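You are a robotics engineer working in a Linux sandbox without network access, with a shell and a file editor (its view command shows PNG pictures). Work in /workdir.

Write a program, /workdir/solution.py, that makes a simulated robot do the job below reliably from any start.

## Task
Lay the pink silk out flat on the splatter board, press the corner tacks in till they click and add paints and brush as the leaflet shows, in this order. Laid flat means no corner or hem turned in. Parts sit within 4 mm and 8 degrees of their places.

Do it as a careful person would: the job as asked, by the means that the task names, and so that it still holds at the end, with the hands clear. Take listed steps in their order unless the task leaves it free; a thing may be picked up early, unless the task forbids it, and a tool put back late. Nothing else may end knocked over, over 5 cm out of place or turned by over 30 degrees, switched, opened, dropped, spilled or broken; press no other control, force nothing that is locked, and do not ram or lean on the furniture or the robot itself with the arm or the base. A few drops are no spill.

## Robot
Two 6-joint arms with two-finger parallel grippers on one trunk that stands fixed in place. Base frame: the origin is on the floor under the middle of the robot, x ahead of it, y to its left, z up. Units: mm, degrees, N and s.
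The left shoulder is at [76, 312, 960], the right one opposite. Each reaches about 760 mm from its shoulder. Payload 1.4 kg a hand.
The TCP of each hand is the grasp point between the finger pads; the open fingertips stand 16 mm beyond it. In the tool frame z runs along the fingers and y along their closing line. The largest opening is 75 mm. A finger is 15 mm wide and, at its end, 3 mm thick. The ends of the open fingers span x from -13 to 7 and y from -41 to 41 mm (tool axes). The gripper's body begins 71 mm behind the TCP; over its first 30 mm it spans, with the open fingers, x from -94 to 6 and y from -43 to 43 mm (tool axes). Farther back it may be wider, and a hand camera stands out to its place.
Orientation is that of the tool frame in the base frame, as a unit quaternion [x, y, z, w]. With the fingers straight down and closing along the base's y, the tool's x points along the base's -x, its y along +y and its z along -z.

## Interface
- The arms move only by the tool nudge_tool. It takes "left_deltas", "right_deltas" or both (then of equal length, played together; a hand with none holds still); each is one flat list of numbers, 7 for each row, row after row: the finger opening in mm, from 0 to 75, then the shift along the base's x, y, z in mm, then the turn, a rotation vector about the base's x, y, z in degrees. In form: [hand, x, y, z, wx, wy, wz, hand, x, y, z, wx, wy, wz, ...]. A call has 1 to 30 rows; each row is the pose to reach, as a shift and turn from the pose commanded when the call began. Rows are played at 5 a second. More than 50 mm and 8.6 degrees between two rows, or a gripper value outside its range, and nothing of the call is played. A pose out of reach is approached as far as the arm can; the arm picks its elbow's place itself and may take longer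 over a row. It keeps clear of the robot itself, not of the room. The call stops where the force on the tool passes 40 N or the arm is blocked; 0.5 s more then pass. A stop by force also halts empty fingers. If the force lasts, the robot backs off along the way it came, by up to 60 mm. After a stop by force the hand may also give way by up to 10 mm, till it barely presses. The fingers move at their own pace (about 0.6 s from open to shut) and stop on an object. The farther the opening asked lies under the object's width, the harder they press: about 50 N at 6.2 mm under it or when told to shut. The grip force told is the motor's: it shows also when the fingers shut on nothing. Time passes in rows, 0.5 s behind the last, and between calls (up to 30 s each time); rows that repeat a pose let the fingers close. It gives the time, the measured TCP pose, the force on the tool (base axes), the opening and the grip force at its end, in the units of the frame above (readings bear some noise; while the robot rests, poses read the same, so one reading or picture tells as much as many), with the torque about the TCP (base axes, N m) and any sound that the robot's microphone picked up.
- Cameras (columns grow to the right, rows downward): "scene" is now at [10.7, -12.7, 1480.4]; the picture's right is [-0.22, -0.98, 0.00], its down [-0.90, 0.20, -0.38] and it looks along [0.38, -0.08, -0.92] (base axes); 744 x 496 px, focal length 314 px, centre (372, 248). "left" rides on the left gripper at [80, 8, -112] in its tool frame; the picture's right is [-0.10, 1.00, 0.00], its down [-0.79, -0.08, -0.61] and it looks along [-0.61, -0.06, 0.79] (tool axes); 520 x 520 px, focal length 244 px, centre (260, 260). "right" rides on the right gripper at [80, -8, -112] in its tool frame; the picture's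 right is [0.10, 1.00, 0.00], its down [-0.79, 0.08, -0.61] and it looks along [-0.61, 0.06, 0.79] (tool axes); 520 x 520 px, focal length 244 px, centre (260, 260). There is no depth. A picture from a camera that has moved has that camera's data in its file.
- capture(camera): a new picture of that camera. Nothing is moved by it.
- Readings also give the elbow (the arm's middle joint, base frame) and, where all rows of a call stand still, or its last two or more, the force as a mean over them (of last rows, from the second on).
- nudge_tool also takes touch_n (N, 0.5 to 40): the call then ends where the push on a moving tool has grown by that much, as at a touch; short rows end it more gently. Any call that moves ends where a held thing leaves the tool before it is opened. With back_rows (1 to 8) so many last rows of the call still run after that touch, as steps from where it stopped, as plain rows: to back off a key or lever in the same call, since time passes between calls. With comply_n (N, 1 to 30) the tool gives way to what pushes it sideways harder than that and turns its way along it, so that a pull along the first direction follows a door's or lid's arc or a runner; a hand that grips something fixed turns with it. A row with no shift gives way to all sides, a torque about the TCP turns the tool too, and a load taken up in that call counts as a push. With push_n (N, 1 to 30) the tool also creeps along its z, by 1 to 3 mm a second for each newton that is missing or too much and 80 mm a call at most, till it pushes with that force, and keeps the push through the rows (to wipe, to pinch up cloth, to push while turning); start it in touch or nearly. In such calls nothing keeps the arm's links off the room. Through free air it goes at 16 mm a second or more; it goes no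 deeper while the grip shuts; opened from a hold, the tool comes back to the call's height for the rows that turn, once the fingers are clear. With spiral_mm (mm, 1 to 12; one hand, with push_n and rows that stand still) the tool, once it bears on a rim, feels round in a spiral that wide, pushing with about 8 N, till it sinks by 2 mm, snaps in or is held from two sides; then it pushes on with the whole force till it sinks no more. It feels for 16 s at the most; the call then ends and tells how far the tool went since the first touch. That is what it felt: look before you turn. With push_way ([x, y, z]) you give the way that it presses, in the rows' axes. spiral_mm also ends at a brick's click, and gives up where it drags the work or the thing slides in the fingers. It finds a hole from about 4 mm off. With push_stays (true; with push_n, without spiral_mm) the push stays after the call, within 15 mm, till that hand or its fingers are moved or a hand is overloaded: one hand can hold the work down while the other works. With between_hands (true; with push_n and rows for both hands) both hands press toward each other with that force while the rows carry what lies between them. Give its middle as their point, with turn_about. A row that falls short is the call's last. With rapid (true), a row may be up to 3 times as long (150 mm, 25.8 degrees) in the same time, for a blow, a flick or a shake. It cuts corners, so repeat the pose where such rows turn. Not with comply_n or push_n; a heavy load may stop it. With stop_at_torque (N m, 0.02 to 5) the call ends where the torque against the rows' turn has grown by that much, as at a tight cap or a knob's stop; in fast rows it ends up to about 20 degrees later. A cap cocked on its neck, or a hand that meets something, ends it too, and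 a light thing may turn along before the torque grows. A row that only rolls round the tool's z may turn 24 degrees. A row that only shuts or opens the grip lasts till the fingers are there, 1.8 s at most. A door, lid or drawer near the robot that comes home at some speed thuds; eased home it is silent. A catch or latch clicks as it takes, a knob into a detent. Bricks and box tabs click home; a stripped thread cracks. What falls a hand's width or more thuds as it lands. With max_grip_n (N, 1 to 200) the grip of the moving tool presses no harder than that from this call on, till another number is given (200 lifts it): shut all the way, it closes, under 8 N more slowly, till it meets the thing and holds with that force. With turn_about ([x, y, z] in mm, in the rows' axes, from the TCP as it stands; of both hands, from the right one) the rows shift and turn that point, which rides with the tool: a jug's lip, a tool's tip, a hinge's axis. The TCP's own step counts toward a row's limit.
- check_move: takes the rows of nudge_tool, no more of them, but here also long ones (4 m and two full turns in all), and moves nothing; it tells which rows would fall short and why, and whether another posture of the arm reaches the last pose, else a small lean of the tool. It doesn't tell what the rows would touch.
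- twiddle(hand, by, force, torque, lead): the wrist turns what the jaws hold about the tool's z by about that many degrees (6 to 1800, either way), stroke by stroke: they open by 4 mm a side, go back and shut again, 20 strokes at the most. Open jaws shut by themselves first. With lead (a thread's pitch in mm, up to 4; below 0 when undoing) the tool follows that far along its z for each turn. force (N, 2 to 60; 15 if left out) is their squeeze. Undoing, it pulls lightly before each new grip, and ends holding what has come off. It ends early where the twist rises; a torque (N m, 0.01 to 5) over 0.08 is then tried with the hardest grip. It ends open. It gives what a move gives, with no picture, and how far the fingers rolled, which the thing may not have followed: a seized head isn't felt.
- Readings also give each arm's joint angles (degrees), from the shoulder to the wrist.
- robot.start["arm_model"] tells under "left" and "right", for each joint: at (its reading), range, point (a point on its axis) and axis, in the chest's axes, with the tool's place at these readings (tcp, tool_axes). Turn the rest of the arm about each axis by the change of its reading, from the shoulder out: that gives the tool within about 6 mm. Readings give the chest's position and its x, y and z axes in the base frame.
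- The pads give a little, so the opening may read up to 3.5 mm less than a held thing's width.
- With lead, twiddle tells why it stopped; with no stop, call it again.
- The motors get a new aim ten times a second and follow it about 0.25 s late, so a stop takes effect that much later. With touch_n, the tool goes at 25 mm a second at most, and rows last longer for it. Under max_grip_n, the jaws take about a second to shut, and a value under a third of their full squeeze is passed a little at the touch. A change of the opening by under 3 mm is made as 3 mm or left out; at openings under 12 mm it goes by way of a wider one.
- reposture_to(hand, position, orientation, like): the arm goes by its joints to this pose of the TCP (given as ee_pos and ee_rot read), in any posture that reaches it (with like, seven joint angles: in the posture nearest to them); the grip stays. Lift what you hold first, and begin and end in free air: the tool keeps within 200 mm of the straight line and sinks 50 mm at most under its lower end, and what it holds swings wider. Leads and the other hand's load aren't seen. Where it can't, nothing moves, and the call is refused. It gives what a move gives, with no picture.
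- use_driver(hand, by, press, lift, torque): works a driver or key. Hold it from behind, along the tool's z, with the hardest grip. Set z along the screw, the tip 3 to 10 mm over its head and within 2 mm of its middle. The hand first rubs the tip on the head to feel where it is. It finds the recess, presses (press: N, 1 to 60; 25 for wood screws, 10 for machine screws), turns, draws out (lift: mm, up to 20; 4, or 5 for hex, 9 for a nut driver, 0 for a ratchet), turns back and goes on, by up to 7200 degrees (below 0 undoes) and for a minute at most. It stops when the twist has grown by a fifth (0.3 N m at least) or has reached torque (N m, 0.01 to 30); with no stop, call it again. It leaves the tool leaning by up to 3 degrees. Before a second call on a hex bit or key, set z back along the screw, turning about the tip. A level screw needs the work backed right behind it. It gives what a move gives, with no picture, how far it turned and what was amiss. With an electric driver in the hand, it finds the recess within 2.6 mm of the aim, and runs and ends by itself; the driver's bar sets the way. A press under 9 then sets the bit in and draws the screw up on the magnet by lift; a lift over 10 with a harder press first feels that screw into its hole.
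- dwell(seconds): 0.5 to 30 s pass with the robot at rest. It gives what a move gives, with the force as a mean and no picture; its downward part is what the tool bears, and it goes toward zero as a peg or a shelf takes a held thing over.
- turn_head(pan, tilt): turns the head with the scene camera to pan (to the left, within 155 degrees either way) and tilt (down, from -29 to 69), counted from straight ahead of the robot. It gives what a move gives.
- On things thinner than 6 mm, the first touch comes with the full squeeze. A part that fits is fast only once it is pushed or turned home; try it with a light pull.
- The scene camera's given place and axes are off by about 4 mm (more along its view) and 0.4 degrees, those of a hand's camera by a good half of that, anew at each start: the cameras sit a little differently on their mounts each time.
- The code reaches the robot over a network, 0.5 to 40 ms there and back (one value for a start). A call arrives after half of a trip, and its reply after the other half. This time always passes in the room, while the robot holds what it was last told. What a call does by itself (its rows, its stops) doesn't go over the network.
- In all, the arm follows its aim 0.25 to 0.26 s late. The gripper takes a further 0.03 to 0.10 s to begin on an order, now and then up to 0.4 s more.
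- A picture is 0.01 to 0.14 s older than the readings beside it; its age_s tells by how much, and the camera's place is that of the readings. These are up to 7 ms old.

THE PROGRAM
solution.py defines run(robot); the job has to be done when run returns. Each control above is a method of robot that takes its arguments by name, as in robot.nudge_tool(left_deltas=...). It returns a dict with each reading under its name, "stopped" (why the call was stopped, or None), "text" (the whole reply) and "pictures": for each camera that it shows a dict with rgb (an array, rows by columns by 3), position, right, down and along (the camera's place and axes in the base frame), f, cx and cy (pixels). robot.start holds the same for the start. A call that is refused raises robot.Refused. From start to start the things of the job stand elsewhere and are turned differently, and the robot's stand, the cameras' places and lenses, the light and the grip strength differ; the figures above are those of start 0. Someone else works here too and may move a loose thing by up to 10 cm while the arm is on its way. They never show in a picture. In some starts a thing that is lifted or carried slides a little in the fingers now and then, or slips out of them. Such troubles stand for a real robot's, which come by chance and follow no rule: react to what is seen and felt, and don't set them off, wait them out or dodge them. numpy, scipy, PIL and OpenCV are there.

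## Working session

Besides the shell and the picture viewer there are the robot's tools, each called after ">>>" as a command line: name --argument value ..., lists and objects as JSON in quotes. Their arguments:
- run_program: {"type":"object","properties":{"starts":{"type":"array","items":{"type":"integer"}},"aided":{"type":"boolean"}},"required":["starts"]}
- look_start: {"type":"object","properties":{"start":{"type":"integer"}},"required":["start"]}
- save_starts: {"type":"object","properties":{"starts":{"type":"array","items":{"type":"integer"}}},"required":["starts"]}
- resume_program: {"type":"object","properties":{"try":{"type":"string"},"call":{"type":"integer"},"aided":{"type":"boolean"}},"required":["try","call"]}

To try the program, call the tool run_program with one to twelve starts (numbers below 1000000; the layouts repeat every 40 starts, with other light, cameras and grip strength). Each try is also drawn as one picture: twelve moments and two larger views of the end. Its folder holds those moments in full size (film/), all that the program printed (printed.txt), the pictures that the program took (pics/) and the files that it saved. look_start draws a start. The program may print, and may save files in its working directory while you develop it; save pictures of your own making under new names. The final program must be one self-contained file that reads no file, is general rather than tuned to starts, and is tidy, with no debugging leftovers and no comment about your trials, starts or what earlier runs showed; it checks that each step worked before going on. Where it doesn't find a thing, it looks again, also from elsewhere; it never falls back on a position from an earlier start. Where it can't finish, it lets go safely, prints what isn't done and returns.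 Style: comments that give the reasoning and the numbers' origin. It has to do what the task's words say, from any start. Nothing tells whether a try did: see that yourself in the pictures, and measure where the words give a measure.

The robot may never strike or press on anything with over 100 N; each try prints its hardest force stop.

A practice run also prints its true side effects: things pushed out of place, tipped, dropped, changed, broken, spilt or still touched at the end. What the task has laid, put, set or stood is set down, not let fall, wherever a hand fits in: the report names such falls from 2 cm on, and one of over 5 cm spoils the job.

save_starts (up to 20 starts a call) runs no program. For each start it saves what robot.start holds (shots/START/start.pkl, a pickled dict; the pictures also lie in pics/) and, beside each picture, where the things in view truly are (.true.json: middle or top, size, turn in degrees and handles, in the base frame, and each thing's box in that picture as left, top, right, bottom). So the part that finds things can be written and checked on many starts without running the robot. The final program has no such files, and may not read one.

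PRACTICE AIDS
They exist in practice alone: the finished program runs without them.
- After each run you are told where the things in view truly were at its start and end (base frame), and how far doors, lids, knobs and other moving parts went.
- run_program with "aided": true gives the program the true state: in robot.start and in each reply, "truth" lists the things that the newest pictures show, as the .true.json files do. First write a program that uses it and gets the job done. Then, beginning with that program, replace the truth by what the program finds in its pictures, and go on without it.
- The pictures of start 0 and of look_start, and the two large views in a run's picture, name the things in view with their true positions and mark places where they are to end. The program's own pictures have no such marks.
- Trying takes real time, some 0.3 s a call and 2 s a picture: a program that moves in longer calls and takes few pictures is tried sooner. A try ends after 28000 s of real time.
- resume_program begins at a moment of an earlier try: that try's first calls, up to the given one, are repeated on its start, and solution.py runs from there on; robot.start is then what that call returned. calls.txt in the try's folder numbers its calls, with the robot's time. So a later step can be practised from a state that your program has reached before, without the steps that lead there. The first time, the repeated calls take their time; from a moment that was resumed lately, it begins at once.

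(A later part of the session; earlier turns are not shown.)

```bash
cd /workdir; sed -n 280,312p dev/src/40_arm.py; cat dev/src/55_robot.py dev/src/70_assembly.py dev/src/80_job.py
```

```text
    def line(self, p, R=None, step=30.0, rows=0):
        """Joint rows along a straight line to a pose: so many, or else `step` mm apart."""
        p0, R0 = self.pose()
        w = np.zeros(3) if R is None else rotvec(R @ R0.T)
        count = rows or int(max(norm(p - p0) / step, norm(w) / min(6.0, step / 2))) + 1
        t = np.arange(1, count + 1)[:, None] / count
        return self.joints(p0 + t * (p - p0), turn(t * w) @ R0)

    def allowed(self, p, R):
        """Whether the robot's own guard lets the hand come down to this pose."""
        above, goal = self.joints(np.array([p + 50 * UP, p]), R)
        rows = self.deltas(np.vstack([np.linspace(self.command, above, 6)[1:], goal]))
        text = self.link.robot.check_move(**{self.name + "_deltas": rows})["text"]
        return "6" not in text.split("(")[0]  # the rows that fall short are listed before the reason

    def follow(self, path):
        if joint_room(path).min() < min(0.0, joint_room(self.q)) - 3:
            raise Trouble(f"out of the {self.name} arm's reach")
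        return self.link.play({self: path})

    def move(self, p, R=None, step=30.0):
        if not self.follow(self.line(p, R, step)):
            raise Trouble(f"the {self.name} arm was stopped")

    def settle(self, p, R, within=0.7):
        """Creep up on a pose until the readings say that it is reached."""
        for _ in range(4):
            if norm(self.pose()[0] - p) < within:
                break
            self.move(p, R)

    def grip(self, opening):
# --------------------------------------------------------------- the robot

# Views of the board with the joints well spread, to fit an arm's errors: aim, distance, yaw, lean, roll.
CALIBRATION = (((-20, 60), 290, 0, 5, 0), ((0, 120), 260, 25, 20, -40), ((-40, 0), 240, -30, 15, 50),
               ((20, 60), 250, 0, 40, 0), ((-60, 100), 240, -60, 25, 20), ((-60, -40), 240, 60, 25, -20))


class Robot:
    """Both arms and the head, looking and moving about the room."""

    def __init__(self, robot):
        self.link = Link(robot)
        self.left, self.right = self.arms = [Arm(self.link, name) for name in HANDS]
        self.head = self.room = None
        self.head_gain = np.ones(3)

    def find_board(self):
        for arm in self.arms:
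            arm.follow(joint_line(arm.q, PARKED[arm.name]))
        for pan, tilt in ((0, 58), (-20, 52), (20, 52)):
            self.link.call("turn_head", pan=pan, tilt=tilt)
            view = View(self.link.picture("scene"))
            p, R = view.p, view.R
            origin, axes = search_board(view)
            view.p, view.R = axes.T @ (p - origin), axes.T @ R
            if track_board(view, np.diag([40, 40, 30, 0.3, 0.3, 4.0]) ** 2):
                break
        else:
            raise Trouble("the splatter board is not to be seen")
        self.head = (view.p, view.R)
        axes = rot("z", rotvec(view.R @ R.T)[2])
        for arm in self.arms:
            arm.base, arm.axes = view.p + axes @ (arm.base - p), axes
        self.room = Room(self.arms)
        self.room.chart([self.overview()])

    def calibrate(self, arm):
        for aim, distance, yaw, lean, roll in CALIBRATION:
            self.look_at(arm, vec(*aim, 0), distance, arm.side * yaw, lean, arm.side * roll)
        if len(arm.sightings) < 3:
            raise Trouble(f"the {arm.name} hand's camera does not find the board")

    def overview(self):
        view = View(self.link.picture("scene"), *self.head)
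        self.room.mask(view)
        view.balance(self.head_gain)
        self.head_gain = view.gain
        return view

    def look(self, arm):
        parts = self.room.loose + self.room.placed + [a.held.moved(*a.pose()) for a in self.arms if a.held]
        view = arm.look([self.room.holder.corners()] + [part.solid().corners() for part in parts])
        self.room.mask(view, arm)
        return view

    def look_at(self, arm, aim, distance, *posture):
        """A list with the view, or an empty one if the hand can't get there."""
        arm.opening = WIDE_OPEN
        for q in self.room.viewpoints(arm, aim, distance, *posture)[:60:20]:
            with suppress(Trouble):
                self.travel(arm, q)
                return [self.look(arm)]
        return []

    def travel(self, arm, q, ignore=None):
        for _ in range(2):
            if arm.follow(self.room.route(arm, q, ignore)):
                return
        raise Trouble(f"the {arm.name} arm was stopped on its way")

    def ease(self, arm):
        """Take the push off without moving the part."""
        p, R = arm.pose()
        # The readings sink by 0.15 mm for each newton while the hand stays where it is.
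        rows, arm.push = np.tile(arm.joints(p - 0.15 * arm.push, R), (2 + int(norm(arm.push) / 4), 1)), 0 * UP
        arm.follow(rows)

    def lift(self, arm):
        """Take the hand off what it touches."""
        self.ease(arm)
        arm.move(arm.pose()[0] + 15 * UP, step=6)
        arm.touching = False
        # Drawing back a little as it rises keeps a stretched arm within its reach.
        back = heading(bearing(arm.base - arm.pose()[0])) * (arm.q[2] < 50)
        arm.move(arm.pose()[0] + 35 * UP + 12 * back)

    def withdraw(self):
        """After a mishap: open the empty hands that are down at the work and lift them off it."""
        for arm in self.arms:
            with suppress(Trouble):
                if arm.pose()[0][2] < 100 and not arm.held:
                    self.ease(arm)
                    arm.grip(min(arm.width + GAPE, WIDE_OPEN))
                    self.lift(arm)

    def park(self, arm):
        if abs(arm.q - PARKED[arm.name]).max() > 3:
            self.travel(arm, PARKED[arm.name])


# ------------------------------------------------- tacks, paints and brush

# Places that between them show the table beside the wooden strip, and others for the rest of the work area.
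SURVEY = ((-130, 290), (-120, 450), (30, 450), (180, 370), (40, 300))
WIDER_SURVEY = ((-100, 140), (80, 120), (0, -120))
# Newtons on a tack, step by step, so that it gets no more than it needs; push fits take up to about 25.
PRESSES = (8, 12, 15, 18, 21, 24, 27, 30)
# A part that has slid in the fingers may read this much off its width, as a tack's neck is thinner than its head.
SLID = 7.0
# Within each step of the leaflet, the far seats come first, so that no hand has to reach over what is done.
GOALS = ([Part(TACK, "teal", HOLES[k] - SEAT_DEPTH[TACK] * UP) for k in ((1, -1), (-1, -1), (1, 1), (-1, 1))] +
         [Part(POT, colour, well - SEAT_DEPTH[POT] * UP) for colour, well in reversed(WELLS.items())] +
         [Part(BRUSH, "white", HOLDER - SEAT_DEPTH[BRUSH] * UP)])


def is_seated(goal, views):
    """Whether the views show the part in its seat, within the task's 4 mm and 8 degrees."""
    for view in views:
        hide_ring(goal, view)
    seen = goal.fit(views, 3, 4, (5, 3, 2))
    log("seated", seen)
    return seen.quality > 0.3 and norm(seen.centre - goal.centre) < 4 and angle_between(seen.axis, UP) < 8


def hide_ring(goal, view):
    """A pot's ring has its colour and would pass for its outline."""
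    if goal.shape is POT:
        view.hide(WELLS[goal.colour] + RING * heading(np.arange(0, 360, 15)), 1)


class Assembly:
    """Finding the small parts and putting them in their seats."""

    def __init__(self, robot):
        self.robot, self.room = robot, robot.room
        self.surveys = 0
        self.taken_at = None

    def survey(self):
        """Look over the table and note all loose parts. Later surveys look from other sides, and on the board too."""
        robot, room = self.robot, self.room
        twist = (0, 30, -30)[self.surveys % 3]
        for arm in robot.arms:
            robot.park(arm)
        views = [robot.overview()]
        for aim in WIDER_SURVEY if self.surveys else ():
            views += robot.look_at(robot.right, vec(*aim, 0), 280, twist, 10, twist)
        robot.park(robot.right)
        for aim in SURVEY:
            views += robot.look_at(robot.left, vec(*aim, TABLE), 260, twist, 5, twist)
        self.surveys += 1
        room.chart(views)
        kinds = [(TACK, "teal"), (BRUSH, "white")] + [(POT, colour) for colour in WELLS]
        found = [part for shape, colour in kinds for part in find_parts(views, shape, colour)]
        room.loose = [part for part in found if all(norm(part.centre - done.centre) > 25 for done in room.placed)]
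        for part in room.loose:
            log("found", part)
            if part.shape is BRUSH:
                room.note_rest(part)
        # A placed part has been moved if it is missing from its seat and its like lies elsewhere.
        names = [part.name for part in room.loose]
        room.placed = [part for part in room.placed if part.name not in names or is_seated(part, views)]

    def examine(self, part):
        """Look at a loose part closely from two sides and bring its place up to date."""
        robot = self.robot
        arm = min(robot.arms, key=lambda arm: norm(arm.base - part.centre))
        robot.park(self.room.other(arm))
        views = [view for side in (-40, 40) for view in robot.look_at(arm, part.centre, 230, side, 10)]
        seen = min(find_parts(views, part.shape, part.colour) if views else [], default=None,
                   key=lambda other: norm(other.centre - part.centre))
        log("examined", len(views), seen, seen and seen.centre - part.centre)
        if not seen or norm(seen.centre - part.centre) > 35:
            raise Trouble(f"the {part.name} is no longer where it was")
        part.foot, part.axis = seen.foot, seen.axis

    def check_grip(self, arm, slack=4.0):
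        # The pads give, so the opening reads about 1.5 mm under the part's width.
        if arm.width < 3 or abs(arm.width + 1.5 - arm.held.girth) > slack:
            raise Trouble(f"the {arm.held.name} is not properly in the fingers")

    def pick(self, arm, part, held):
        robot, room = self.robot, self.room
        robot.park(room.other(arm))
        p, R = self.pose_for(arm, held, part)
        arm.opening = held.girth + GAPE
        robot.travel(arm, arm.joints(p + HOVER * away(R), R))
        # Two looks on the way down: the part may have been moved, and the last millimetre counts.
        for height, within in ((HOVER, 3), (22, 1)):
            arm.settle(p + height * away(R), R, within)
            seen = part.fit([robot.look(arm)], (8, 8, 1), 2)
            log("before pick", seen, seen.foot - part.foot)
            if seen.quality < PLAIN:
                raise Trouble(f"the {part.name} is no longer where it was")
            part.foot, part.axis = seen.foot, seen.axis
            p, R = nearest_hold(held, part, R)
        arm.move(p, R, step=8)
        arm.settle(p, R, 1)
        arm.grip(0)
        log("gripped", arm.width, arm.pose()[0] - p, part)
        room.loose.remove(part)
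        arm.held, self.taken_at = part.seen_from(*arm.pose()), (p, R)
        self.check_grip(arm)
        arm.move(p + 25 * UP, R, step=8)
        arm.move(p + HOVER * away(R), R)
        self.check_grip(arm, SLID)

    def pose_for(self, arm, held, place):
        cost, p, R = self.room.best_pose(arm, held, place, ignore=place, ask=True)
        if cost == np.inf:
            raise Trouble(f"the {arm.name} hand has no room to handle the {held.name}")
        return p, R

    def sight_held(self, arm, goal, watcher):
        """Measure how the part sits in the fingers. Its own hand's camera can't tell depth; the watcher's can."""
        self.check_grip(arm, SLID)
        views = [self.robot.look(hand) for hand in (arm, watcher) if hand]
        for view in views:
            hide_ring(goal, view)
        guess = arm.held.moved(*arm.pose())
        fits = [guess.fit(views, 1.5, 2, (4, 3, 2)), guess.fit(views, 8, 15, (14, 10, 6, 3, 2))]
        # It counts as having slid only if that explains the pictures much better.
        seen = fits[int(fits[1].quality > fits[0].quality + 0.12)]
        log("held", *fits, arm.width)
        if seen.quality > PLAIN:
            arm.held = seen.seen_from(*arm.pose())

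    def lower(self, arm, goal, depth):
        """Let the part down into a seat of this depth. False if it is held up on the way."""
        p, R = nearest_hold(arm.held, goal, arm.pose()[1])
        for height in (7, 3):
            arm.move(p + (depth + height) * UP, R, step=3)
        arm.settle(vec(*p[:2], arm.pose()[0][2] - 0.5), R, 1.5)
        arm.touching = True
        # The arm gives about 1 mm to the newton, so stages of 8 mm press on a rim only lightly.
        for height in np.linspace(depth, 0, int(depth / 8) + 2)[1:]:
            arm.push = -2 * UP
            arm.move(p + height * UP, R, step=3)
            for radius in (2, 3.5, 0):
                lag = arm.pose()[0][2] - p[2] - height
                if lag < 3:
                    break
                if not radius:
                    return False
                # Friction can hold it on the seat's bevel; stirring lets it slide in.
                log("stir", height, lag, arm.held.moved(*arm.pose()))
                circle = heading(np.arange(0, 721, 45)) * radius * np.minimum(np.hanning(17) * 3, 1)[:, None]
                arm.push = -4 * UP
                arm.follow(arm.joints(p + (height + lag - 3) * UP + circle, R))
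                arm.move(p + height * UP, R, step=3)
        log("down", arm.pose()[0] - p, arm.force, arm.held.moved(*arm.pose()))
        return True

    def place(self, arm, goal):
        """Carry the held part to a seat or a stopover and set it down, still holding it. Gives the hand that watches."""
        robot, room = self.robot, self.room
        mouth = HOLDER[2] if norm((goal.foot - HOLDER)[:2]) < 5 else ground(goal.foot)
        depth = max(mouth - goal.foot[2], 0)
        above = goal.at(goal.foot + depth * UP, goal.axis)
        p, R = nearest_hold(arm.held, above, self.pose_for(arm, arm.held, goal)[1])
        robot.travel(arm, arm.joints(p + (HOVER - depth) * UP, R))
        self.check_grip(arm, SLID)
        watcher = room.other(arm)
        if not robot.look_at(watcher, above.foot + 25 * UP, 240, 0, 45):
            watcher = None
        self.sight_held(arm, goal, watcher)
        for _ in range(4):
            p, R = nearest_hold(arm.held, above, R)
            arm.move(p + 12 * UP, R, step=10)
            arm.touching = False
            self.sight_held(arm, goal, watcher)
            p, R = nearest_hold(arm.held, above, R)
            arm.move(p + 5 * UP, R, step=4)
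            arm.settle(p + 2 * UP, R)
            if self.lower(arm, goal, depth):
                self.check_grip(arm, SLID)
                return watcher
            arm.push = 0 * UP
        arm.move(p + 12 * UP, R, step=10)
        raise Trouble(f"the {goal.name} does not go into its seat")

    def press_home(self, arm, clicks):
        """Press the held tack, harder and harder, until more than so many clicks have been heard."""
        (x, y, _), R = arm.pose()
        for force in PRESSES:
            arm.push = -force * UP
            whole = arm.follow(np.tile(arm.joints(vec(x, y, arm.pose()[0][2] - 1), R), (3, 1)))
            if arm.link.clicks > clicks or not whole:
                break
        log("pressed", force, arm.force, arm.link.clicks > clicks, arm.held.moved(*arm.pose()))
        return arm.link.clicks > clicks

    def release(self, arm):
        self.robot.ease(arm)
        p, R = arm.pose()
        arm.grip(arm.held.girth + GAPE)
        # The fingers slip off a standing brush sideways, and off anything else upward.
        out = -R[:, 2] if arm.held.shape is BRUSH else away(R)
        arm.held = None
        arm.move(p + 25 * out, R, step=10)
        arm.touching = False
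        arm.move(p + HOVER * out, R)

    def bring(self, goal):
        """One go at getting such a part into its seat, by way of stopovers if need be."""
        robot, room = self.robot, self.room
        parts = [part for part in room.loose if part.name == goal.name]
        if not parts:
            raise Trouble(f"no loose {goal.name} is to be seen")
        part = parts[0] if len(parts) == 1 else min(parts, key=lambda part: room.plan(part, goal)[0] - 10 * part.quality)
        for _ in range(4):
            self.examine(part)
            if part.shape is not TACK and norm(part.centre - goal.centre) < 4:
                room.loose.remove(part)
                return
            cost, arm, held, place = room.plan(part, goal)
            log("plan", cost, arm.name, atan2(-held.axis[0], -held.axis[2]), place.centre, place.axis)
            if cost == np.inf:
                break
            self.pick(arm, part, held)
            clicks = robot.link.clicks
            watcher = self.place(arm, place)
            home = place is not goal or goal.shape is not TACK or self.press_home(arm, clicks)
            self.release(arm)
            part = place.at(place.foot, place.axis)
            room.loose.append(part)
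            if place is goal:
                if not home or not is_seated(goal, [robot.look(hand) for hand in (arm, watcher) if hand]):
                    raise Trouble(f"the {goal.name} is not home in its seat")
                room.loose.remove(part)
                return
        raise Trouble(f"no hand can take the {goal.name} to its place")

    def recover(self):
        """Put back what a hand still holds where it was taken, and get the hands clear."""
        for arm in self.robot.arms:
            if arm.held and arm.width > 3:
                p, R = self.taken_at
                with suppress(Trouble):
                    if norm(arm.pose()[0] - p) > HOVER + 5:
                        self.robot.lift(arm)
                        self.robot.travel(arm, arm.joints(p + HOVER * UP, R))
                    arm.move(p + 2 * UP, R, step=8)
                    self.release(arm)
            # What could not be put back stays in the fingers rather than fall.
            if arm.width <= 3:
                arm.held = None
        self.robot.withdraw()

    def missing(self):
        return [goal for goal in GOALS if goal not in self.room.placed]

    def assemble(self):
        """Seat the parts in turn. A last survey has to show that all of them are still there."""
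        mishaps = []
        while True:
            try:
                self.survey()
                if not self.missing():
                    return
                for goal in self.missing():
                    self.bring(goal)
                    self.room.placed.append(goal)
            except Trouble as trouble:
                log("TROUBLE", trouble)
                self.recover()
                mishaps.append(len(self.missing()))
                if mishaps.count(mishaps[-1]) > 7:
                    raise


# ------------------------------------------------------------------ the job

def run(robot):
    robot, assembly = Robot(robot), None
    try:
        robot.find_board()
        for arm in robot.arms:
            robot.calibrate(arm)
            robot.park(arm)
        Laying(robot).lay()
        assembly = Assembly(robot)
        log("snap", assembly)
        assembly.assemble()
        print("The splatter board is set up.")
    except Trouble as trouble:
        undone = [goal.name for goal in assembly.missing()] if assembly else ["silk", "tacks", "paints", "brush"]
        print(f"Stopped, as {trouble}. Not done: {', '.join(undone) or 'the last check'}.")
    for arm in robot.arms if robot.room else ():
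        with suppress(Trouble):
            robot.park(arm)
```

```bash
cd /workdir; cat dev/src/30_parts.py; cat dev/o; cat dev/stub_full.py dev/stub_nosilk.py; cat dev/rec.py
```

```text
# ---------------------------------------------------------- the small parts
# Tacks, pots and brush are all turned shapes. A part's place is that of its
# foot (the pin's point, the pot's bottom, the handle's end) with its axis.

class Shape:
    """Convex pieces, each a list of (radius, height) circles; `label` spans heights of another colour.

    The fingers always close across the axis. Each hold gives the height at which they do, how far past the TCP
    that point sits, the width there, the angles that they may make with the axis, and how poor a hold it is.
    """

    def __init__(self, pieces, length, holds, label=(0, 0)):
        circle = heading(np.arange(0, 360, 12))
        self.pieces = [np.vstack([r * circle + z * UP for r, z in piece]) for piece in pieces]
        self.points = np.vstack(self.pieces + [0 * UP])
        self.radius, self.length, self.holds, self.label = self.points[:, 0].max(), length, holds, label


ANY_LEAN = range(-135, 136, 5)
# A tack is held by its head, at angles that keep its disc off the fingers; by the disc only to set it up.
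TACK = Shape([[(18.7, 13.3), (18.7, 14.9), (7, 18.5)], [(6.2, 17), (6.2, 35)], [(8.3, 35.3), (8.3, 39.2)]], 39,
             [(37, 6, 16.6, range(-35, 116, 5), 0), (14, 9, 37.4, ANY_LEAN[::2], 15)])
POT = Shape([[(17.5, 0.5), (18, 40)]], 40, [(29, 4, 36, ANY_LEAN, 0), (31, 11, 36, ANY_LEAN, 0.7)], label=(5, 27))
# The brush is held between the notches of its rest, at angles that keep its ends off the palm.
BRUSH = Shape([[(5, 0), (6, 2), (6, 112), (4.7, 136)]], 162,
              [(height, 12, 12, [lean for lean in ANY_LEAN if abs(lean) > 40], 0) for height in (60, 75, 90)],
              label=(108, 140))


class Part:
    def __init__(self, shape, colour, foot, axis=UP):
        self.shape, self.colour, self.foot, self.axis = shape, colour, foot, axis
        self.quality = 0.0

    @property
    def name(self):
        return {TACK: "tack", POT: self.colour + " pot", BRUSH: "brush"}[self.shape]

    @property
    def centre(self):
        return self.foot + self.axis * self.shape.length / 2

    @property
    def girth(self):
        """For a part in the tool frame: its width between the fingers."""
        return min(self.shape.holds, key=lambda hold: norm(self.foot + hold[0] * self.axis - hold[1] * UP))[2]

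    def at(self, foot, axis=UP):
        return Part(self.shape, self.colour, foot, axis)

    def moved(self, p, R):
        """From a frame with this pose into the outer one."""
        return self.at(p + R @ self.foot, R @ self.axis)

    def seen_from(self, p, R):
        return self.at((self.foot - p) @ R, self.axis @ R)

    def resting(self, centre, axis, level):
        """With its middle over this place and its lowest point on this level."""
        foot = centre - axis * self.shape.length / 2
        return self.at(vec(*foot[:2], level - (self.shape.points @ frame_about(axis)[2]).min()), axis)

    def solid(self):
        return Solid(self.centre, (self.shape.radius, self.shape.radius, self.shape.length / 2),
                     frame_about(self.axis), turned=True)

    def contour(self, view):
        """Points along the silhouette about 2 pixels apart, and their outward normals in the picture."""
        pieces = [self.foot + piece @ frame_about(self.axis).T for piece in self.shape.pieces]
        hulls, points, normals, owners = [], [], [], []
        for k, piece in enumerate(pieces):
            uv = np.clip(view.project(piece), -2e3, 2e3)
            order = cv2.convexHull(uv.astype(np.float32), returnPoints=False)[:, 0]
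            after = np.roll(order, -1)
            edge = uv[after] - uv[order]
            normal = unit(edge[:, ::-1] * (1, -1))
            hulls.append((normal, (normal * uv[order]).sum(1)))
            run = np.r_[0, np.cumsum(norm(edge))]
            count = int(np.clip(run[-1] / 2, 12, 150))
            share, i = np.modf(np.interp((np.arange(count) + 0.5) * run[-1] / count, run, np.arange(len(run))))
            i = np.minimum(i.astype(int), len(order) - 1)
            points.append(piece[order[i]] + share[:, None] * (piece[after[i]] - piece[order[i]]))
            normals.append(normal[i])
            owners += [k] * count
        points, normals = np.vstack(points), np.vstack(normals)
        uv, height = view.project(points), (points - self.foot) @ self.axis
        keep = (height <= self.shape.label[0]) | (height >= self.shape.label[1])
        for k, (normal, offset) in enumerate(hulls):
            keep &= (np.array(owners) == k) | ((uv @ normal.T - offset).max(1) > 0.5)
        return points[keep], normals[keep]

    def edges(self, view, reach):
        """Seek the silhouette within `reach` pixels: points, normals, offsets and how plain the edge is, 0 to 1."""
        points, normal = self.contour(view)
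        steps = np.arange(-reach - 2, reach + 2.01, 0.5)
        path = view.project(points)[:, None] + steps[:, None] * normal[:, None]
        if not len(path):
            return points, normal, steps[:0], steps[:0]
        own, colour, free = (sample(image, path) for image in (view.likeness(self.colour), view.smooth, view.free))
        # The colour test picks the edge; the steepest change of colour places it, as that needs no threshold.
        plain = np.maximum(own[:, :-8] - own[:, 8:], 0)
        if self.shape is BRUSH and self.axis[2] > 0.5:
            # Upright, the handle is in shade, before a wall or leaflet as pale as itself; any contrast has to do.
            plain = np.maximum(plain, 0.4 * ramp(norm(colour[:, :-8] - colour[:, 8:]), 5, 30))
        plain = plain * (np.minimum(free[:, :-8], free[:, 8:]) > 0.99)
        slope = norm(colour[:, 5:-3] - colour[:, 3:-5])
        steps, rows = steps[4:-4], np.arange(len(path))
        k = np.clip((np.minimum(plain, 0.5) * slope * (1 - 0.4 * (steps / reach) ** 2)).argmax(1), 1, len(steps) - 2)
        a, b, c = (slope[rows, k + d] for d in (-1, 0, 1))
        offset = steps[k] + 0.5 * np.clip(0.5 * (a - c) / np.minimum(a - 2 * b + c, -1e-6), -1, 1)
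        seen = free[:, len(steps) // 2:][:, :9].min(1) > 0.99
        return points[seen], normal[seen], offset[seen], plain[rows, k][seen]

    def fit(self, views, sure, tilt, reaches=(8, 5, 3, 2)):
        """The part fitted to its silhouettes. `sure` (mm) and `tilt` (degrees) tell how far off this guess may be.

        Blur swells or shrinks a silhouette by up to a pixel, so each view has that as a further unknown.
        The result's quality is the share of the silhouette that shows where it should.
        """
        part, change = self.at(self.foot, self.axis), np.zeros(6 + len(views))
        prior = np.diag(np.r_[np.broadcast_to(sure, 3), np.broadcast_to(tilt, 3), [0.5] * len(views)] ** -2.0)
        for reach in reaches:
            J, miss, plain = [], [], []
            for view, swell in zip(views, np.eye(len(views))):
                points, normal, offset, strength = part.edges(view, reach)
                nudged = view.project(points + 0.01 * np.eye(3)[:, None])
                slope = ((nudged - view.project(points)) * normal).sum(-1).T * 100
                J.append(np.hstack([slope, np.radians(np.cross(points - part.centre, slope)),
                                    np.tile(swell, (len(points), 1))]))
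                miss, plain = np.r_[miss, offset], np.r_[plain, strength]
            if len(miss) < 12:
                break
            J, step = np.vstack(J), 0 * change
            for _ in range(5):
                weight = ramp(plain, 0.15, 0.5) / (1 + ((miss - J @ step) * 4 / reach) ** 2)
                step = np.linalg.solve(J.T * weight @ J + prior, J.T @ (weight * miss) - prior @ change)
            change[:6] += step[:6]
            axis = turn(step[3:6]) @ part.axis
            part = self.at(part.centre + step[:3] - axis * self.shape.length / 2, axis)
            part.quality = np.mean((plain > 0.3) & (abs(miss - J @ step) < 1))
        return part

    def fit_at_rest(self, views, sure, reaches=(8, 5, 3, 2)):
        """The same for a part that rests on something: only a tack has much choice in its height and slant."""
        height, slant = (4, 8) if self.shape is TACK else (1.5, 0.5)
        return self.fit(views, (sure, sure, height), (slant, slant, 3 if self.shape is BRUSH else 20), reaches)

    def fit_anyhow(self, views):
        """The best fit from all the ways in which a tack or a pot can lie about here."""
        # A tack stands on its pin, leans on pin and disc, or lies on disc and head; a pot stands or lies.
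        axes = [UP] + [sin(tilt) * heading(way) + cos(tilt) * UP
                       for tilt in ((35, 113) if self.shape is TACK else (90,)) for way in range(0, 360, 60)]
        tries = [self.resting(self.centre, axis, ground(self.centre)).fit_at_rest(views, 15, (8, 5, 2))
                 for axis in axes]
        return max(tries, key=lambda part: part.quality + 0.1 * part.axis[2]).fit_at_rest(views, 5, (3, 2, 2))


class Chart:
    """A map of the table and the board as seen from above."""

    def __init__(self, xs, ys, step):
        self.origin, self.step = vec(xs[0], ys[0]), step
        xs, ys = np.arange(*xs, step), np.arange(*ys, step)
        self.points = grid(xs, ys, [0]).reshape(len(xs), len(ys), 3)
        self.points[..., 2] = ground(self.points)

    def place(self, pixel):
        xy = self.origin + self.step * np.asarray(pixel, float)[..., ::-1]
        return np.concatenate([xy, ground(xy)[..., None]], -1)

    def pixel(self, place):
        return ((place[..., :2] - self.origin) / self.step)[..., ::-1]

    def layers(self, views, material, height=0.0):
        """For each view: how much each place at this height looks like the material, and whether it shows."""
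        pixels = [view.project(self.points + height * UP) for view in views]
        return (np.array([sample(view.likeness(material), uv) for view, uv in zip(views, pixels)]),
                np.array([sample(view.free, uv) > 0.99 for view, uv in zip(views, pixels)]))

    def votes(self, views, material, height):
        """How well the views agree on the material. What is really at another height, they see at different places."""
        likeness, seen = self.layers(views, material, height)
        return ((likeness * seen).sum(0) / (seen.sum(0) + 0.3)).astype(np.float32)

    def depth(self, mask):
        """How many mm each place lies inside the mask."""
        return cv2.distanceTransform(np.pad(mask, 1).astype(np.uint8), cv2.DIST_L2, 5)[1:-1, 1:-1] * self.step


# Where parts are sought: the board, and the table from its near edge to beside the leaflet.
WORK_AREA = Chart((-228, 400), (-300, 620), 3.0)
# Good fits reach a quality of 0.7 to 1; those to things that only look alike stay under this.
PLAIN = 0.45


def find_brush(views):
    """Scores and poses of white bars, as long as the handle, that lie on a darker ground."""
    guesses = []
    offsets = grid(np.arange(-27, 28), np.arange(-27, 28), [0]).reshape(55, 55, 3) * WORK_AREA.step
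    for height in (6, 14):  # on the table, on its rest
        votes = WORK_AREA.votes(views, "white", height)
        for way in range(0, 180, 6):
            along, across, _ = np.moveaxis(offsets @ rot("z", way), 2, 0)
            bars = [(abs(along) < 60) & (abs(across - side) < 5) for side in (0, -15, 15)]
            middle, *flanks = (cv2.filter2D(votes, -1, np.float32(bar / bar.sum())) for bar in bars)
            _, peak, _, pixel = cv2.minMaxLoc(middle - np.maximum(*flanks))
            guesses.append((peak, WORK_AREA.place(pixel) + height * UP, heading(way)))
    found = []
    for peak, middle, way in sorted(guesses, key=lambda guess: -guess[0])[:3]:
        for axis in (way, -way):
            brush = Part(BRUSH, "white", middle - 60 * axis, axis).fit_at_rest(views, 12, (8, 8, 5, 3, 2))
            # The dark bristles tell which end is which.
            bristles = brush.foot + np.outer(np.arange(140, 151, 2), brush.axis)
            light = [np.mean(sample(view.smooth, view.project(bristles)) / view.gain)
                     for view in views if view.sees(bristles).all()]
            if peak > 0.25 and light and np.median(light) < 125:
                found.append((peak + brush.quality - np.median(light) / 100, brush))
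    return found


def find_parts(views, shape, colour):
    """All parts of this kind that show, the plainest first."""
    if shape is BRUSH:
        found = find_brush(views)
    else:
        heights = (15, 24) if shape is TACK else (22, 36)
        votes = sum(WORK_AREA.votes(views, colour, height) for height in heights) / 2
        # Less their surroundings, spots of a part's size stand out from wide patches.
        votes, found = blur(votes, 3) - blur(votes, 9), []
        for _ in range(7 if shape is TACK else 4):
            _, peak, _, pixel = cv2.minMaxLoc(votes)
            if peak < 0.2:
                break
            cv2.circle(votes, pixel, 10, 0, -1)
            part = Part(shape, colour, WORK_AREA.place(pixel)).fit_anyhow(views)
            found.append((peak + part.quality, part))
    kept = []
    for _, part in sorted(found, key=lambda entry: -entry[0]):
        if part.quality > PLAIN and all(norm(part.centre - other.centre) > 20 for other in kept):
            kept.append(part)
    return kept[:len(HOLES) if shape is TACK else 1]


#!/bin/bash
# dev/o run-glob [width] [tail] : print logs compactly
for f in /workdir/runs/$1/out.txt; do echo "== $(basename $(dirname $f))"; grep -v '^ *File "/workdir/sol\|^ *[~^]\+$\|^Traceback' $f | sed -E 's/array\(//g; s/np.float64\(//g; s/([0-9]\.[0-9][0-9])[0-9]+/\1/g; s/ +/ /g; s/\[ /[/g; s/File "[^"]*", //' | tail -${3:-1000} | cut -c1-${2:-260}; done
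import sys,traceback; sys.path.insert(0,'/workdir/dev')
import rec,sol
def run(robot):
    robot=rec.start(robot)
    try: sol.run(robot)
    except Exception: sol.log(traceback.format_exc()[-700:])
import sys,traceback; sys.path.insert(0,'/workdir/dev')
import rec,sol
def run(robot):
    robot=rec.start(robot)
    sol.Laying.lay=lambda s:None
    try: sol.run(robot)
    except Exception: sol.log(traceback.format_exc()[-700:])
"""Recorder for practice runs: wraps the robot, logs to out.txt, pickles views."""
import sys,pickle,time,traceback,numpy as np
np.set_printoptions(precision=1,suppress=True,linewidth=200)
import sol
class Rec:
    def __init__(s,robot):
        s._r=robot;s.start=robot.start;s.Refused=robot.Refused;s.n=0;s.truth=robot.start.get('truth');s.f=open('replies.pkl','wb');s.t=0
        pickle.dump((0,'start',{},robot.start),s.f)
    def __getattr__(s,name):
        def f(**kw):
            s.n+=1
            r=getattr(s._r,name)(**kw);s.truth=r.get('truth',s.truth);s.t=r.get('t',s.t)
            pickle.dump((s.n,name,kw,r),s.f);s.f.flush()
            if name!='check_move':
                odd=[l for l in r['text'].split('\n') if not l.startswith(('t:','left_','right_','chest','head','taken','left joints','right joints'))]
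                if odd or r['stopped']: print(f'  [{s.n}]',r['stopped'],'|'.join(odd)[:260])
            return r
        return f
def tsilk():
    s=[t for t in R.truth or [] if t['name']=='pink silk']
    return f"T{(np.array(s[0]['own_corners'])-R.B).round().astype(int).tolist()} {s[0]['lies_open']} top{s[0]['top_z']-760:.0f}".replace(', ',' ') if s else ''
def fmt(x):
    if isinstance(x,sol.Assembly):snap(x);return ''
    if isinstance(x,sol.Silk):
        m=x.miss
        if m<15:return f"lack {x.lacks[:2]} short {x.shortfalls.ravel()} miss {m:.1f} "+tsilk()
        return f'lack {x.lacks[:2].round()} '+tsilk()
    if isinstance(x,sol.Part):
        s=f'<{x.name} {x.centre} tilt {sol.angle_between(x.axis,sol.UP):.0f}@{sol.bearing(x.axis):.0f} q{x.quality:.2f}'
        T=[t for t in R.truth or [] if x.name.split()[-1]==t['name'].split()[-1] and (x.shape is not sol.POT or x.colour in t['name'])]
        if T:
            t=min(T,key=lambda t:sol.norm(t['centre']-R.B-x.centre));s+=f" err {x.centre-(t['centre']-R.B)} t{t['tilt']}"
        return s+'>'
    return round(float(x),2) if isinstance(x,(float,np.floating)) else x
def start(robot):
    global R
    sys.stdout=open('out.txt','w',buffering=1);R=Rec(robot)
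    import os
    R.k=int(os.getcwd().split('start')[-1].split('_')[0]);R.B=LAY[R.k%40][0]
    sol.log=lambda *a:print(f'[{R.n} {R.t:.0f}s]',*[fmt(x) for x in a])
    init=sol.Robot.__init__
    def ini(s,r):init(s,r);R.rob=s
    sol.Robot.__init__=ini
    def show(t,*arms):
        for a in arms:R.capture(camera=a.name)
        R.capture(camera='scene');sol.log(t,tsilk(),*[a.force for a in arms])
    sol.show=show
    ov=sol.Robot.overview
    def o(s):
        v=ov(s);v.n=R.n;pickle.dump(dict(n=R.n,cam='scene',p=v.p,R=v.R,free=np.packbits(v.free>0),gain=v.gain,truth=R.truth),vf);vf.flush();return v
    sol.Robot.overview=o
    vf=open('views.pkl','wb');look=sol.Arm.look
    def lk(s,*a,**k):
        n=len(s.sightings);v=look(s,*a,**k);v.n=R.n
        pickle.dump(dict(n=R.n,cam=s.name,p=v.p,R=v.R,free=np.packbits(v.free>0),tcp=s.pose(),width=s.width,board=len(s.sightings)>n,local=s.local,gain=v.gain,held=s.held and (s.held.foot,s.held.axis),truth=R.truth),vf);vf.flush();return v
    sol.Arm.look=lk
    return R
sol.Shape.__reduce__=lambda s:{id(sol.TACK):'TACK',id(sol.POT):'POT',id(sol.BRUSH):'BRUSH'}[id(s)]
sol.Link.__getstate__=lambda s:dict(s.__dict__,robot=None)
def snap(o):
    pickle.dump(o,open(f'snap{R.n}.pkl','wb'))
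def restore(run,n,robot=None):
    o=pickle.load(open(f'/workdir/runs/{run}/snap{n}.pkl','rb'))
    if robot:o.robot.link.robot=robot;robot.n=n
    return o
def load(f):
    f=open(f,'rb');o=[]
    while 1:
        try:o.append(pickle.load(f))
        except Exception: return o
def views(d):
    rep={r[0]:r[3] for r in load(d+'/replies.pkl')};o={}
    for x in load(d+'/views.pkl'):
        v=sol.View(rep[x['n']]['pictures'][x['cam']],x['p'],x['R']);v.free=np.unpackbits(x['free'])[:v.free.size].reshape(v.free.shape).astype('f4');v.x=x;v.gain=x.get('gain',v.gain);v.n=x['n'];o[x['n']]=v
    return o
def old():
    o={}
    for k,(rgb,f,c,p,R,free,b) in pickle.load(open('/workdir/dev/old_views.pkl','rb')).items():
        v=sol.View(dict(rgb=rgb,f=f,cx=c[0],cy=c[1]),p,R);v.free=np.unpackbits(free)[:v.free.size].reshape(v.free.shape).astype('f4');v.board=b;o[k]=v
    return o
LAY=pickle.load(open('/workdir/dev/layouts.pkl','rb'))
def zoom(v,c,mm=35,px=380):
    """virtual camera looking at c, up is up; returns View"""
    import cv2
    z=sol.unit(c-v.p);x=sol.unit(np.cross(z,sol.UP));d=sol.norm(c-v.p)
    w=sol.View(dict(rgb=np.zeros((px,px,3),'u1'),f=px/2/mm*d,cx=px/2,cy=px/2),v.p,np.column_stack([x,np.cross(z,x),z]))
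    uv=v.project(w.p+100*w.rays(sol.grid(range(px),range(px))[:,::-1])).reshape(px,px,2).astype('f4')
    w.rgb=cv2.remap(v.rgb,uv[...,0],uv[...,1],cv2.INTER_CUBIC);return w
def sheet(name,ims,cols):
    import cv2
    h=max(i.shape[0] for i in ims);w=max(i.shape[1] for i in ims);m=np.zeros(((len(ims)+cols-1)//cols*h,min(cols,len(ims))*w,3),'u1')
    for k,i in enumerate(ims):m[k//cols*h:k//cols*h+i.shape[0],k%cols*w:k%cols*w+i.shape[1]]=i
    cv2.imwrite(f'/workdir/v/{name}.png',m[...,::-1])
def scenes(ks=range(40)):
    SV=pickle.load(open('/workdir/dev/scene_poses.pkl','rb'))
    for k in ks:
        v=sol.View(pickle.load(open(f'/workdir/shots/{k}/start.pkl','rb'))['pictures']['scene'],*SV[k][:2]);v.balance(np.ones(3));yield k,v
def draw(v,part,mm=35,px=200,text=''):
    import cv2
    w=zoom(v,part.centre,mm,px)
    for u in w.project(part.contour(v)[0]):cv2.circle(w.rgb,tuple(np.round(u).astype(int)),0 if px<250 else 1,(255,0,255),-1)
    cv2.putText(w.rgb,text,(3,12),0,.4,(255,0,0));return w.rgb
```

```bash
cd /workdir; for k in 22 5; do dev/o "026_start$k" 230 4000 | awk '/found/{f=1} f' | grep -v 'found <.*pot\|found <brush' | head -70; done
```

```text
[256 387s] found <tack [0.7 314. -0.5] tilt 1@55 q0.93 err [-0.3 -0. 0.5] t0>
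[256 387s] found <tack [-180.2 306.3 -4.5] tilt 34@174 q0.90 err [0.8 -0.7 -0.5] t35>
[256 387s] found <tack [-195.6 424.7 -0.4] tilt 3@2 q0.92 err [0.4 -0.3 0.6] t0>
[256 387s] found <tack [-115. 267.7 -4.1] tilt 114@-89 q0.80 err [0. -0.3 0.9] t113>
[260 400s] examined 2 <tack [-179.9 306.4 -4.6] tilt 34@173 q0.92 err [1.1 -0.6 -0.6] t35> [0.3 0.1 -0.2]
[260 400s] plan 5.7 right 55.0 [131. -95. 9.] [0. 0. 1.]
[266 413s] before pick <tack [-180.9 307.7 -4.6] tilt 35@175 q0.20 err [0.1 0.7 -0.6] t35> [-0.7 1.5 0.2]
[266 413s] TROUBLE the tack is no longer where it was
[291 455s] found <tack [0.8 313.9 -0.1] tilt 0@-62 q0.96 err [-0.2 -0.1 0.9] t0>
[291 455s] found <tack [-180.3 306.7 -4. ] tilt 35@174 q0.97 err [0.7 -0.3 -0. ] t35>
[291 455s] found <tack [-194.9 424.7 -0.4] tilt 1@-145 q0.87 err [1.1 -0.3 0.6] t0>
[291 455s] found <tack [-115. 267.7 -2.9] tilt 114@-90 q0.76 err [0. -0.3 2.1] t113>
[295 470s] examined 2 <tack [-180. 306.6 -3.9] tilt 34@173 q0.92 err [1. -0.4 0.1] t35> [0.2 -0.2 0.1]
[295 470s] plan 5.75 right 55.0 [131. -95. 9.] [0. 0. 1.]
[303 473s] TROUBLE the right hand has no room to handle the tack
[321 501s] found <tack [-180.2 306.7 -4.1] tilt 34@174 q0.95 err [0.8 -0.3 -0.1] t35>
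[321 501s] found <tack [0.8 313.9 -0.3] tilt 1@-26 q0.87 err [-0.2 -0.1 0.7] t0>
[321 501s] found <tack [-195.1 425. 0.1] tilt 2@-52 q0.81 err [0.9 0. 1.1] t0>
[321 501s] found <tack [-114.4 268.1 -3.8] tilt 115@-90 q0.78 err [0.6 0.1 1.2] t113>
[325 514s] examined 2 <tack [-180.1 306.5 -3.8] tilt 34@173 q0.92 err [0.9 -0.5 0.2] t35> [0.2 -0.2 0.4]
[325 514s] plan 5.75 right 55.0 [131. -95. 9.] [0. 0. 1.]
[332 517s] TROUBLE the right hand has no room to handle the tack
[350 543s] found <tack [0.8 314. -0.1] tilt 0@55 q0.93 err [-0.2 -0. 0.9] t0>
[350 543s] found <tack [-180.2 306.5 -3.6] tilt 34@174 q0.95 err [0.8 -0.5 0.4] t35>
[350 543s] found <tack [-195.2 424.2 -0.1] tilt 2@-80 q0.90 err [0.8 -0.8 0.9] t0>
[350 543s] found <tack [-114.5 267.8 -3.9] tilt 114@-90 q0.75 err [0.5 -0.2 1.1] t113>
[354 555s] examined 2 <tack [-180.2 306.5 -3.4] tilt 34@173 q0.92 err [0.8 -0.5 0.6] t35> [-0. 0. 0.2]
[354 555s] plan 5.48 right 55.0 [131. -95. 9.] [0. 0. 1.]
[362 559s] TROUBLE the right hand has no room to handle the tack
[380 586s] found <tack [0.7 313.8 0.1] tilt 0@-57 q0.96 err [-0.3 -0.2 1.1] t0>
[380 586s] found <tack [-180.3 306.8 -4.4] tilt 34@174 q0.97 err [0.7 -0.2 -0.4] t35>
[380 586s] found <tack [-195. 425. -1.] tilt 1@152 q0.88 err [1. -0. 0.] t0>
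[380 586s] found <tack [-115.1 267.7 -2.7] tilt 114@-89 q0.75 err [-0.1 -0.3 2.3] t113>
[384 601s] examined 2 <tack [-180.1 306.5 -3.8] tilt 34@173 q0.92 err [0.9 -0.5 0.2] t35> [0.2 -0.3 0.6]
[384 601s] plan 5.76 right 55.0 [131. -95. 9.] [0. 0. 1.]
[392 605s] TROUBLE the right hand has no room to handle the tack
[410 633s] found <tack [-180.2 306.8 -3.9] tilt 34@174 q0.95 err [0.8 -0.2 0.1] t35>
[410 633s] found <tack [0.8 313.9 -0.2] tilt 1@-27 q0.87 err [-0.2 -0.1 0.8] t0>
[410 633s] found <tack [-194.6 424.8 0.2] tilt 4@-75 q0.81 err [1.4 -0.2 1.2] t0>
[410 633s] found <tack [-114.3 268.1 -3.9] tilt 114@-90 q0.78 err [0.7 0.1 1.1] t113>
[414 646s] examined 2 <tack [-180.1 306.6 -3.4] tilt 34@173 q0.91 err [0.9 -0.4 0.6] t35> [0.1 -0.2 0.5]
[414 646s] plan 5.77 right 55.0 [131. -95. 9.] [0. 0. 1.]
[424 659s] before pick <tack [-180.4 306.7 -3.5] tilt 34@175 q0.96 err [0.6 -0.3 0.5] t35> [-0.4 0.5 -0.1]
[429 662s] before pick <tack [-180.8 307.4 -3.7] tilt 35@175 q0.26 err [0.2 0.4 0.3] t35> [0. 0.6 -0. ]
[429 662s] TROUBLE the tack is no longer where it was
[454 702s] found <tack [0.7 314. -0.1] tilt 1@75 q0.96 err [-0.3 -0. 0.9] t0>
[454 702s] found <tack [-180.1 306.5 -4.4] tilt 34@174 q0.91 err [0.9 -0.5 -0.4] t35>
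[454 702s] found <tack [-195. 424.6 -1.2] tilt 2@-82 q0.87 err [1. -0.4 -0.2] t0>
[454 702s] found <tack [-114.6 268. -4. ] tilt 113@-89 q0.76 err [0.4 0. 1. ] t113>
[458 714s] examined 2 <tack [-180.3 306.6 -3.2] tilt 34@173 q0.92 err [0.7 -0.4 0.8] t35> [-0.2 0.1 1.2]
[458 714s] plan 5.51 right 55.0 [131. -95. 9.] [0. 0. 1.]
[466 718s] TROUBLE the right hand has no room to handle the tack
[484 746s] found <tack [0.7 313.9 -0.2] tilt 0@-110 q0.96 err [-0.3 -0.1 0.8] t0>
[484 746s] found <tack [-180.4 306.7 -4.1] tilt 34@175 q0.96 err [0.6 -0.3 -0.1] t35>
[484 746s] found <tack [-195.1 425. -1. ] tilt 0@-119 q0.88 err [0.9 0. -0. ] t0>
[484 746s] found <tack [-114.7 267.7 -2.8] tilt 114@-89 q0.74 err [0.3 -0.3 2.2] t113>
[489 762s] examined 2 <tack [-180.1 306.4 -3.8] tilt 34@174 q0.92 err [0.9 -0.6 0.2] t35> [0.2 -0.3 0.3]
[489 762s] plan 5.75 right 55.0 [131. -95. 9.] [0. 0. 1.]
[497 766s] TROUBLE the right hand has no room to handle the tack
Stopped, as the right hand has no room to handle the tack. Not done: tack, tack, tack, tack, red pot, blue pot, black pot, yellow pot, brush.
[120 180s] found <tack [-165.8 322.8 -4.1] tilt 34@177 q0.96 err [0.2 -0.2 -0.1] t35>
[120 180s] found <tack [24.8 253.1 -3.1] tilt 41@92 q0.95 err [-0.2 0.1 -0.1] t41>
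[120 180s] found <tack [22.8 500.1 -0.2] tilt 2@131 q0.94 err [-0.2 0.1 0.8] t0>
[120 180s] found <tack [-133.7 452.9 -1.4] tilt 2@47 q0.94 err [0.3 -1.1 -0.4] t0>
[124 193s] examined 2 <tack [-133.8 453.5 -0.5] tilt 1@93 q0.90 err [0.2 -0.5 0.5] t0> [-0.1 0.6 0.9]
[124 193s] plan 3.15 right 40.0 [131. -95. 9.] [0. 0. 1.]
[130 206s] before pick <tack [-133.3 454.8 -0.4] tilt 0@-107 q0.89 err [0.7 0.8 0.6] t0> [0.5 1.8 0. ]
[135 209s] before pick <tack [-134.7 454.7 0.5] tilt 1@-118 q0.95 err [-0.7 0.7 1.5] t0> [-1.2 0.2 0.9]
[139 213s] gripped 15.5 [-0.5 -0.8 -0.5] <tack [-134.7 454.7 0.5] tilt 1@-118 q0.94 err [-0.7 0.7 0.5] t1>
[148 228s] held <tack [129.6 -96.1 60.1] tilt 3@31 q0.81 err [-0.4 -0.1 -0.9] t2> <tack [129.5 -96.1 60.1] tilt 4@28 q0.81 err [-0.5 -0.1 -0.9] t2> 15.5
[151 230s] held <tack [130.9 -94.5 32.8] tilt 1@156 q0.81 err [-0.1 -0.5 -0.2] t2> <tack [131.1 -94.7 32.7] tilt 1@150 q0.80 err [0.1 -0.7 -0.3] t2> 15.5
[162 239s] down [-0.1 -0.3 -0.8] [-1.1 -0.7 3.6] <tack [130.9 -95.3 8.2] tilt 0@-21 q0.00 err [-0.1 -0.3 -0.8] t1>
 [165] None heard: snap
[165 243s] pressed 15 [-4.8 0.2 19.4] True <tack [128.6 -95.2 3.6] tilt 0@3 q0.00 err [-2.4 -0.2 -4.4] t1>
[171 247s] seated <tack [131.2 -95. 7.6] tilt 1@172 q0.93 err [0.2 0. -0.4] t0>
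[176 262s] examined 2 <tack [22.8 500.4 0.7] tilt 1@140 q0.99 err [-0.2 0.4 1.7] t0> [-0. 0.3 0.9]
[176 262s] plan 3.17 left 45.0 [-131. -95. 9.] [0. 0. 1.]
[179 266s] before pick <tack [23.1 500.1 1.2] tilt 2@178 q0.94 err [0.1 0.1 2.2] t0> [0.7 -0. 0.6]
[184 269s] before pick <tack [24.1 500.3 1.4] tilt 2@-176 q0.77 err [1.1 0.3 2.4] t0> [1.2 0.2 0.1]
[189 273s] gripped 15.6 [0.1 -0.3 -0.5] <tack [24.1 500.3 1.4] tilt 2@-176 q0.94 err [1.1 0.3 1.4] t1>
[197 286s] held <tack [-131.6 -95.6 60.6] tilt 3@-95 q0.71 err [0.4 0.4 -0.4] t2> <tack [-131.4 -95.5 60.2] tilt 4@-86 q0.77 err [0.6 0.5 -0.8] t2> 15.6
[200 287s] held <tack [-129.6 -95.2 32. ] tilt 1@-106 q0.69 err [0.4 -0.2 -0. ] t1> <tack [-129.7 -95.2 31.9] tilt 1@-96 q0.68 err [0.3 -0.2 -0.1] t1> 15.6
[209 295s] down [0.3 0.9 -0.6] [-0. 0.1 1.7] <tack [-130.7 -94. 8.3] tilt 0@-94 q0.00 err [0.3 1. -0.7] t2>
 [211] None heard: snap
[211 298s] pressed 12 [-1.2 2.1 14.1] True <tack [-133.6 -92.8 2.6] tilt 0@-19 q0.00 err [-2.6 2.2 -5.4] t2>
[217 302s] seated <tack [-131. -95.4 8.2] tilt 1@-77 q0.83 err [-0. -0.4 0.2] t0>
[222 316s] examined 2 <tack [24.4 253.1 -2.7] tilt 40@92 q0.90 err [-0.6 0.1 0.3] t41> [-0.5 0. 0.4]
[222 316s] plan 4.31 right 50.0 [131. 95. 9.] [0. 0. 1.]
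[227 329s] before pick <tack [24.4 253.1 -2.7] tilt 40@91 q0.88 err [-0.6 0.1 0.3] t41> [-0. 0.1 -0. ]
[232 332s] before pick <tack [24.7 253.1 -2.7] tilt 39@90 q0.78 err [-0.3 0.1 0.3] t41> [0.1 0. -0.1]
[238 338s] gripped 15.5 [-1.5 -0. 0.2] <tack [24.7 253.1 -2.7] tilt 39@90 q0.95 err [0.7 -0.9 0.3] t41>
[246 349s] held <tack [126.8 94.3 60. ] tilt 2@35 q0.91 err [-0.2 -0.7 -1. ] t2> <tack [126.7 94.3 60. ] tilt 2@31 q0.94 err [-0.3 -0.7 -1. ] t2> 15.5
[249 350s] held <tack [130.1 93.8 31.9] tilt 1@14 q0.90 err [0.1 -0.2 -1.1] t1> <tack [130.2 93.8 31.9] tilt 1@17 q0.92 err [0.2 -0.2 -1.1] t1> 15.5
[255 356s] down [-0.4 -0.2 -0.8] [0.2 -0.6 2.2] <tack [130.4 94.8 8.2] tilt 0@8 q0.00 err [-0.6 -0.2 -0.8] t2>
 [258] None heard: snap
[258 359s] pressed 15 [-4.4 -1.8 17. ] True <tack [127.2 94.7 1.8] tilt 1@-1 q0.00 err [-3.8 -0.3 -6.2] t2>
[264 364s] seated <tack [130.9 94.9 7.9] tilt 1@-149 q0.91 err [-0.1 -0.1 -0.1] t0>
[269 377s] examined 2 <tack [-165.9 322.9 -3.5] tilt 35@177 q0.96 err [0.1 -0.1 0.5] t35> [-0.1 0.1 0.5]
[269 377s] plan 6.26 right 40.0 [-131. 95. 9.] [0. 0. 1.]
[284 382s] TROUBLE the right hand has no room to handle the tack
[302 410s] found <tack [-165.6 322.6 -3.9] tilt 34@179 q0.93 err [0.4 -0.4 0.1] t35>
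[302 410s] seated <tack [130.7 -95.1 7.6] tilt 1@-109 q1.00 err [-0.3 -0.1 -0.4] t0>
[302 410s] seated <tack [-131.1 -95.3 7.6] tilt 2@-117 q0.78 err [-0.1 -0.3 -0.4] t0>
[302 410s] seated <tack [130.9 95. 7.5] tilt 1@-129 q0.99 err [-0.1 -0. -0.5] t0>
[306 422s] examined 2 <tack [-165.8 322.9 -3.4] tilt 35@177 q0.96 err [0.2 -0.1 0.6] t35> [-0.2 0.3 0.6]
[306 422s] plan 6.28 right 40.0 [-131. 95. 9.] [0. 0. 1.]
[320 427s] TROUBLE the right hand has no room to handle the tack
[338 454s] found <tack [-165.7 323.2 -4. ] tilt 35@180 q0.90 err [0.3 0.2 -0. ] t35>
[338 454s] seated <tack [131. -94.8 7.6] tilt 0@110 q1.00 err [-0. 0.2 -0.4] t0>
[338 454s] seated <tack [-131. -94.9 7.6] tilt 1@92 q0.84 err [0. 0.1 -0.4] t0>
[338 454s] seated <tack [130.7 95.2 7.9] tilt 1@124 q1.00 err [-0.3 0.2 -0.1] t0>
[342 464s] examined 2 <tack [-165.7 322.8 -4.1] tilt 35@177 q0.97 err [0.3 -0.2 -0.1] t35> [-0.1 -0.5 -0.1]
[342 464s] plan 6.13 right 40.0 [-131. 95. 9.] [0. 0. 1.]
[356 469s] TROUBLE the right hand has no room to handle the tack
[374 494s] found <tack [-165.8 322.8 -3.9] tilt 35@177 q0.97 err [0.2 -0.2 0.1] t35>
[374 494s] seated <tack [130.8 -94.8 7.8] tilt 0@108 q0.99 err [-0.2 0.2 -0.2] t0>
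[374 494s] seated <tack [-130.8 -95. 7.4] tilt 1@126 q0.97 err [0.2 0. -0.6] t0>
[374 494s] seated <tack [131.1 95.1 7.5] tilt 1@174 q0.95 err [0.1 0.1 -0.5] t0>
[378 505s] examined 2 <tack [-165.8 322.8 -3.5] tilt 35@177 q0.96 err [0.2 -0.2 0.5] t35> [-0. 0. 0.5]
[378 505s] plan 6.29 right 40.0 [-131. 95. 9.] [0. 0. 1.]
[393 510s] TROUBLE the right hand has no room to handle the tack
[411 537s] found <tack [-165.6 322.6 -4.1] tilt 34@179 q0.91 err [0.4 -0.4 -0.1] t35>
[411 537s] seated <tack [131. -94.9 7.5] tilt 1@-161 q1.00 err [-0. 0.1 -0.5] t0>
[411 537s] seated <tack [-131.2 -95.5 7.9] tilt 3@-136 q0.81 err [-0.2 -0.5 -0.1] t0>
[411 537s] seated <tack [131. 94.9 7.4] tilt 1@-156 q0.99 err [-0. -0.1 -0.6] t0>
[415 550s] examined 2 <tack [-165.8 322.7 -3.6] tilt 35@177 q0.98 err [0.2 -0.3 0.4] t35> [-0.2 0.1 0.5]
[415 550s] plan 6.26 right 40.0 [-131. 95. 9.] [0. 0. 1.]
[429 555s] TROUBLE the right hand has no room to handle the tack
[447 582s] found <tack [-165.7 323.1 -3.8] tilt 35@179 q0.92 err [0.3 0.1 0.2] t35>
[447 582s] seated <tack [130.8 -94.8 7.6] tilt 1@88 q1.00 err [-0.2 0.2 -0.4] t0>
```

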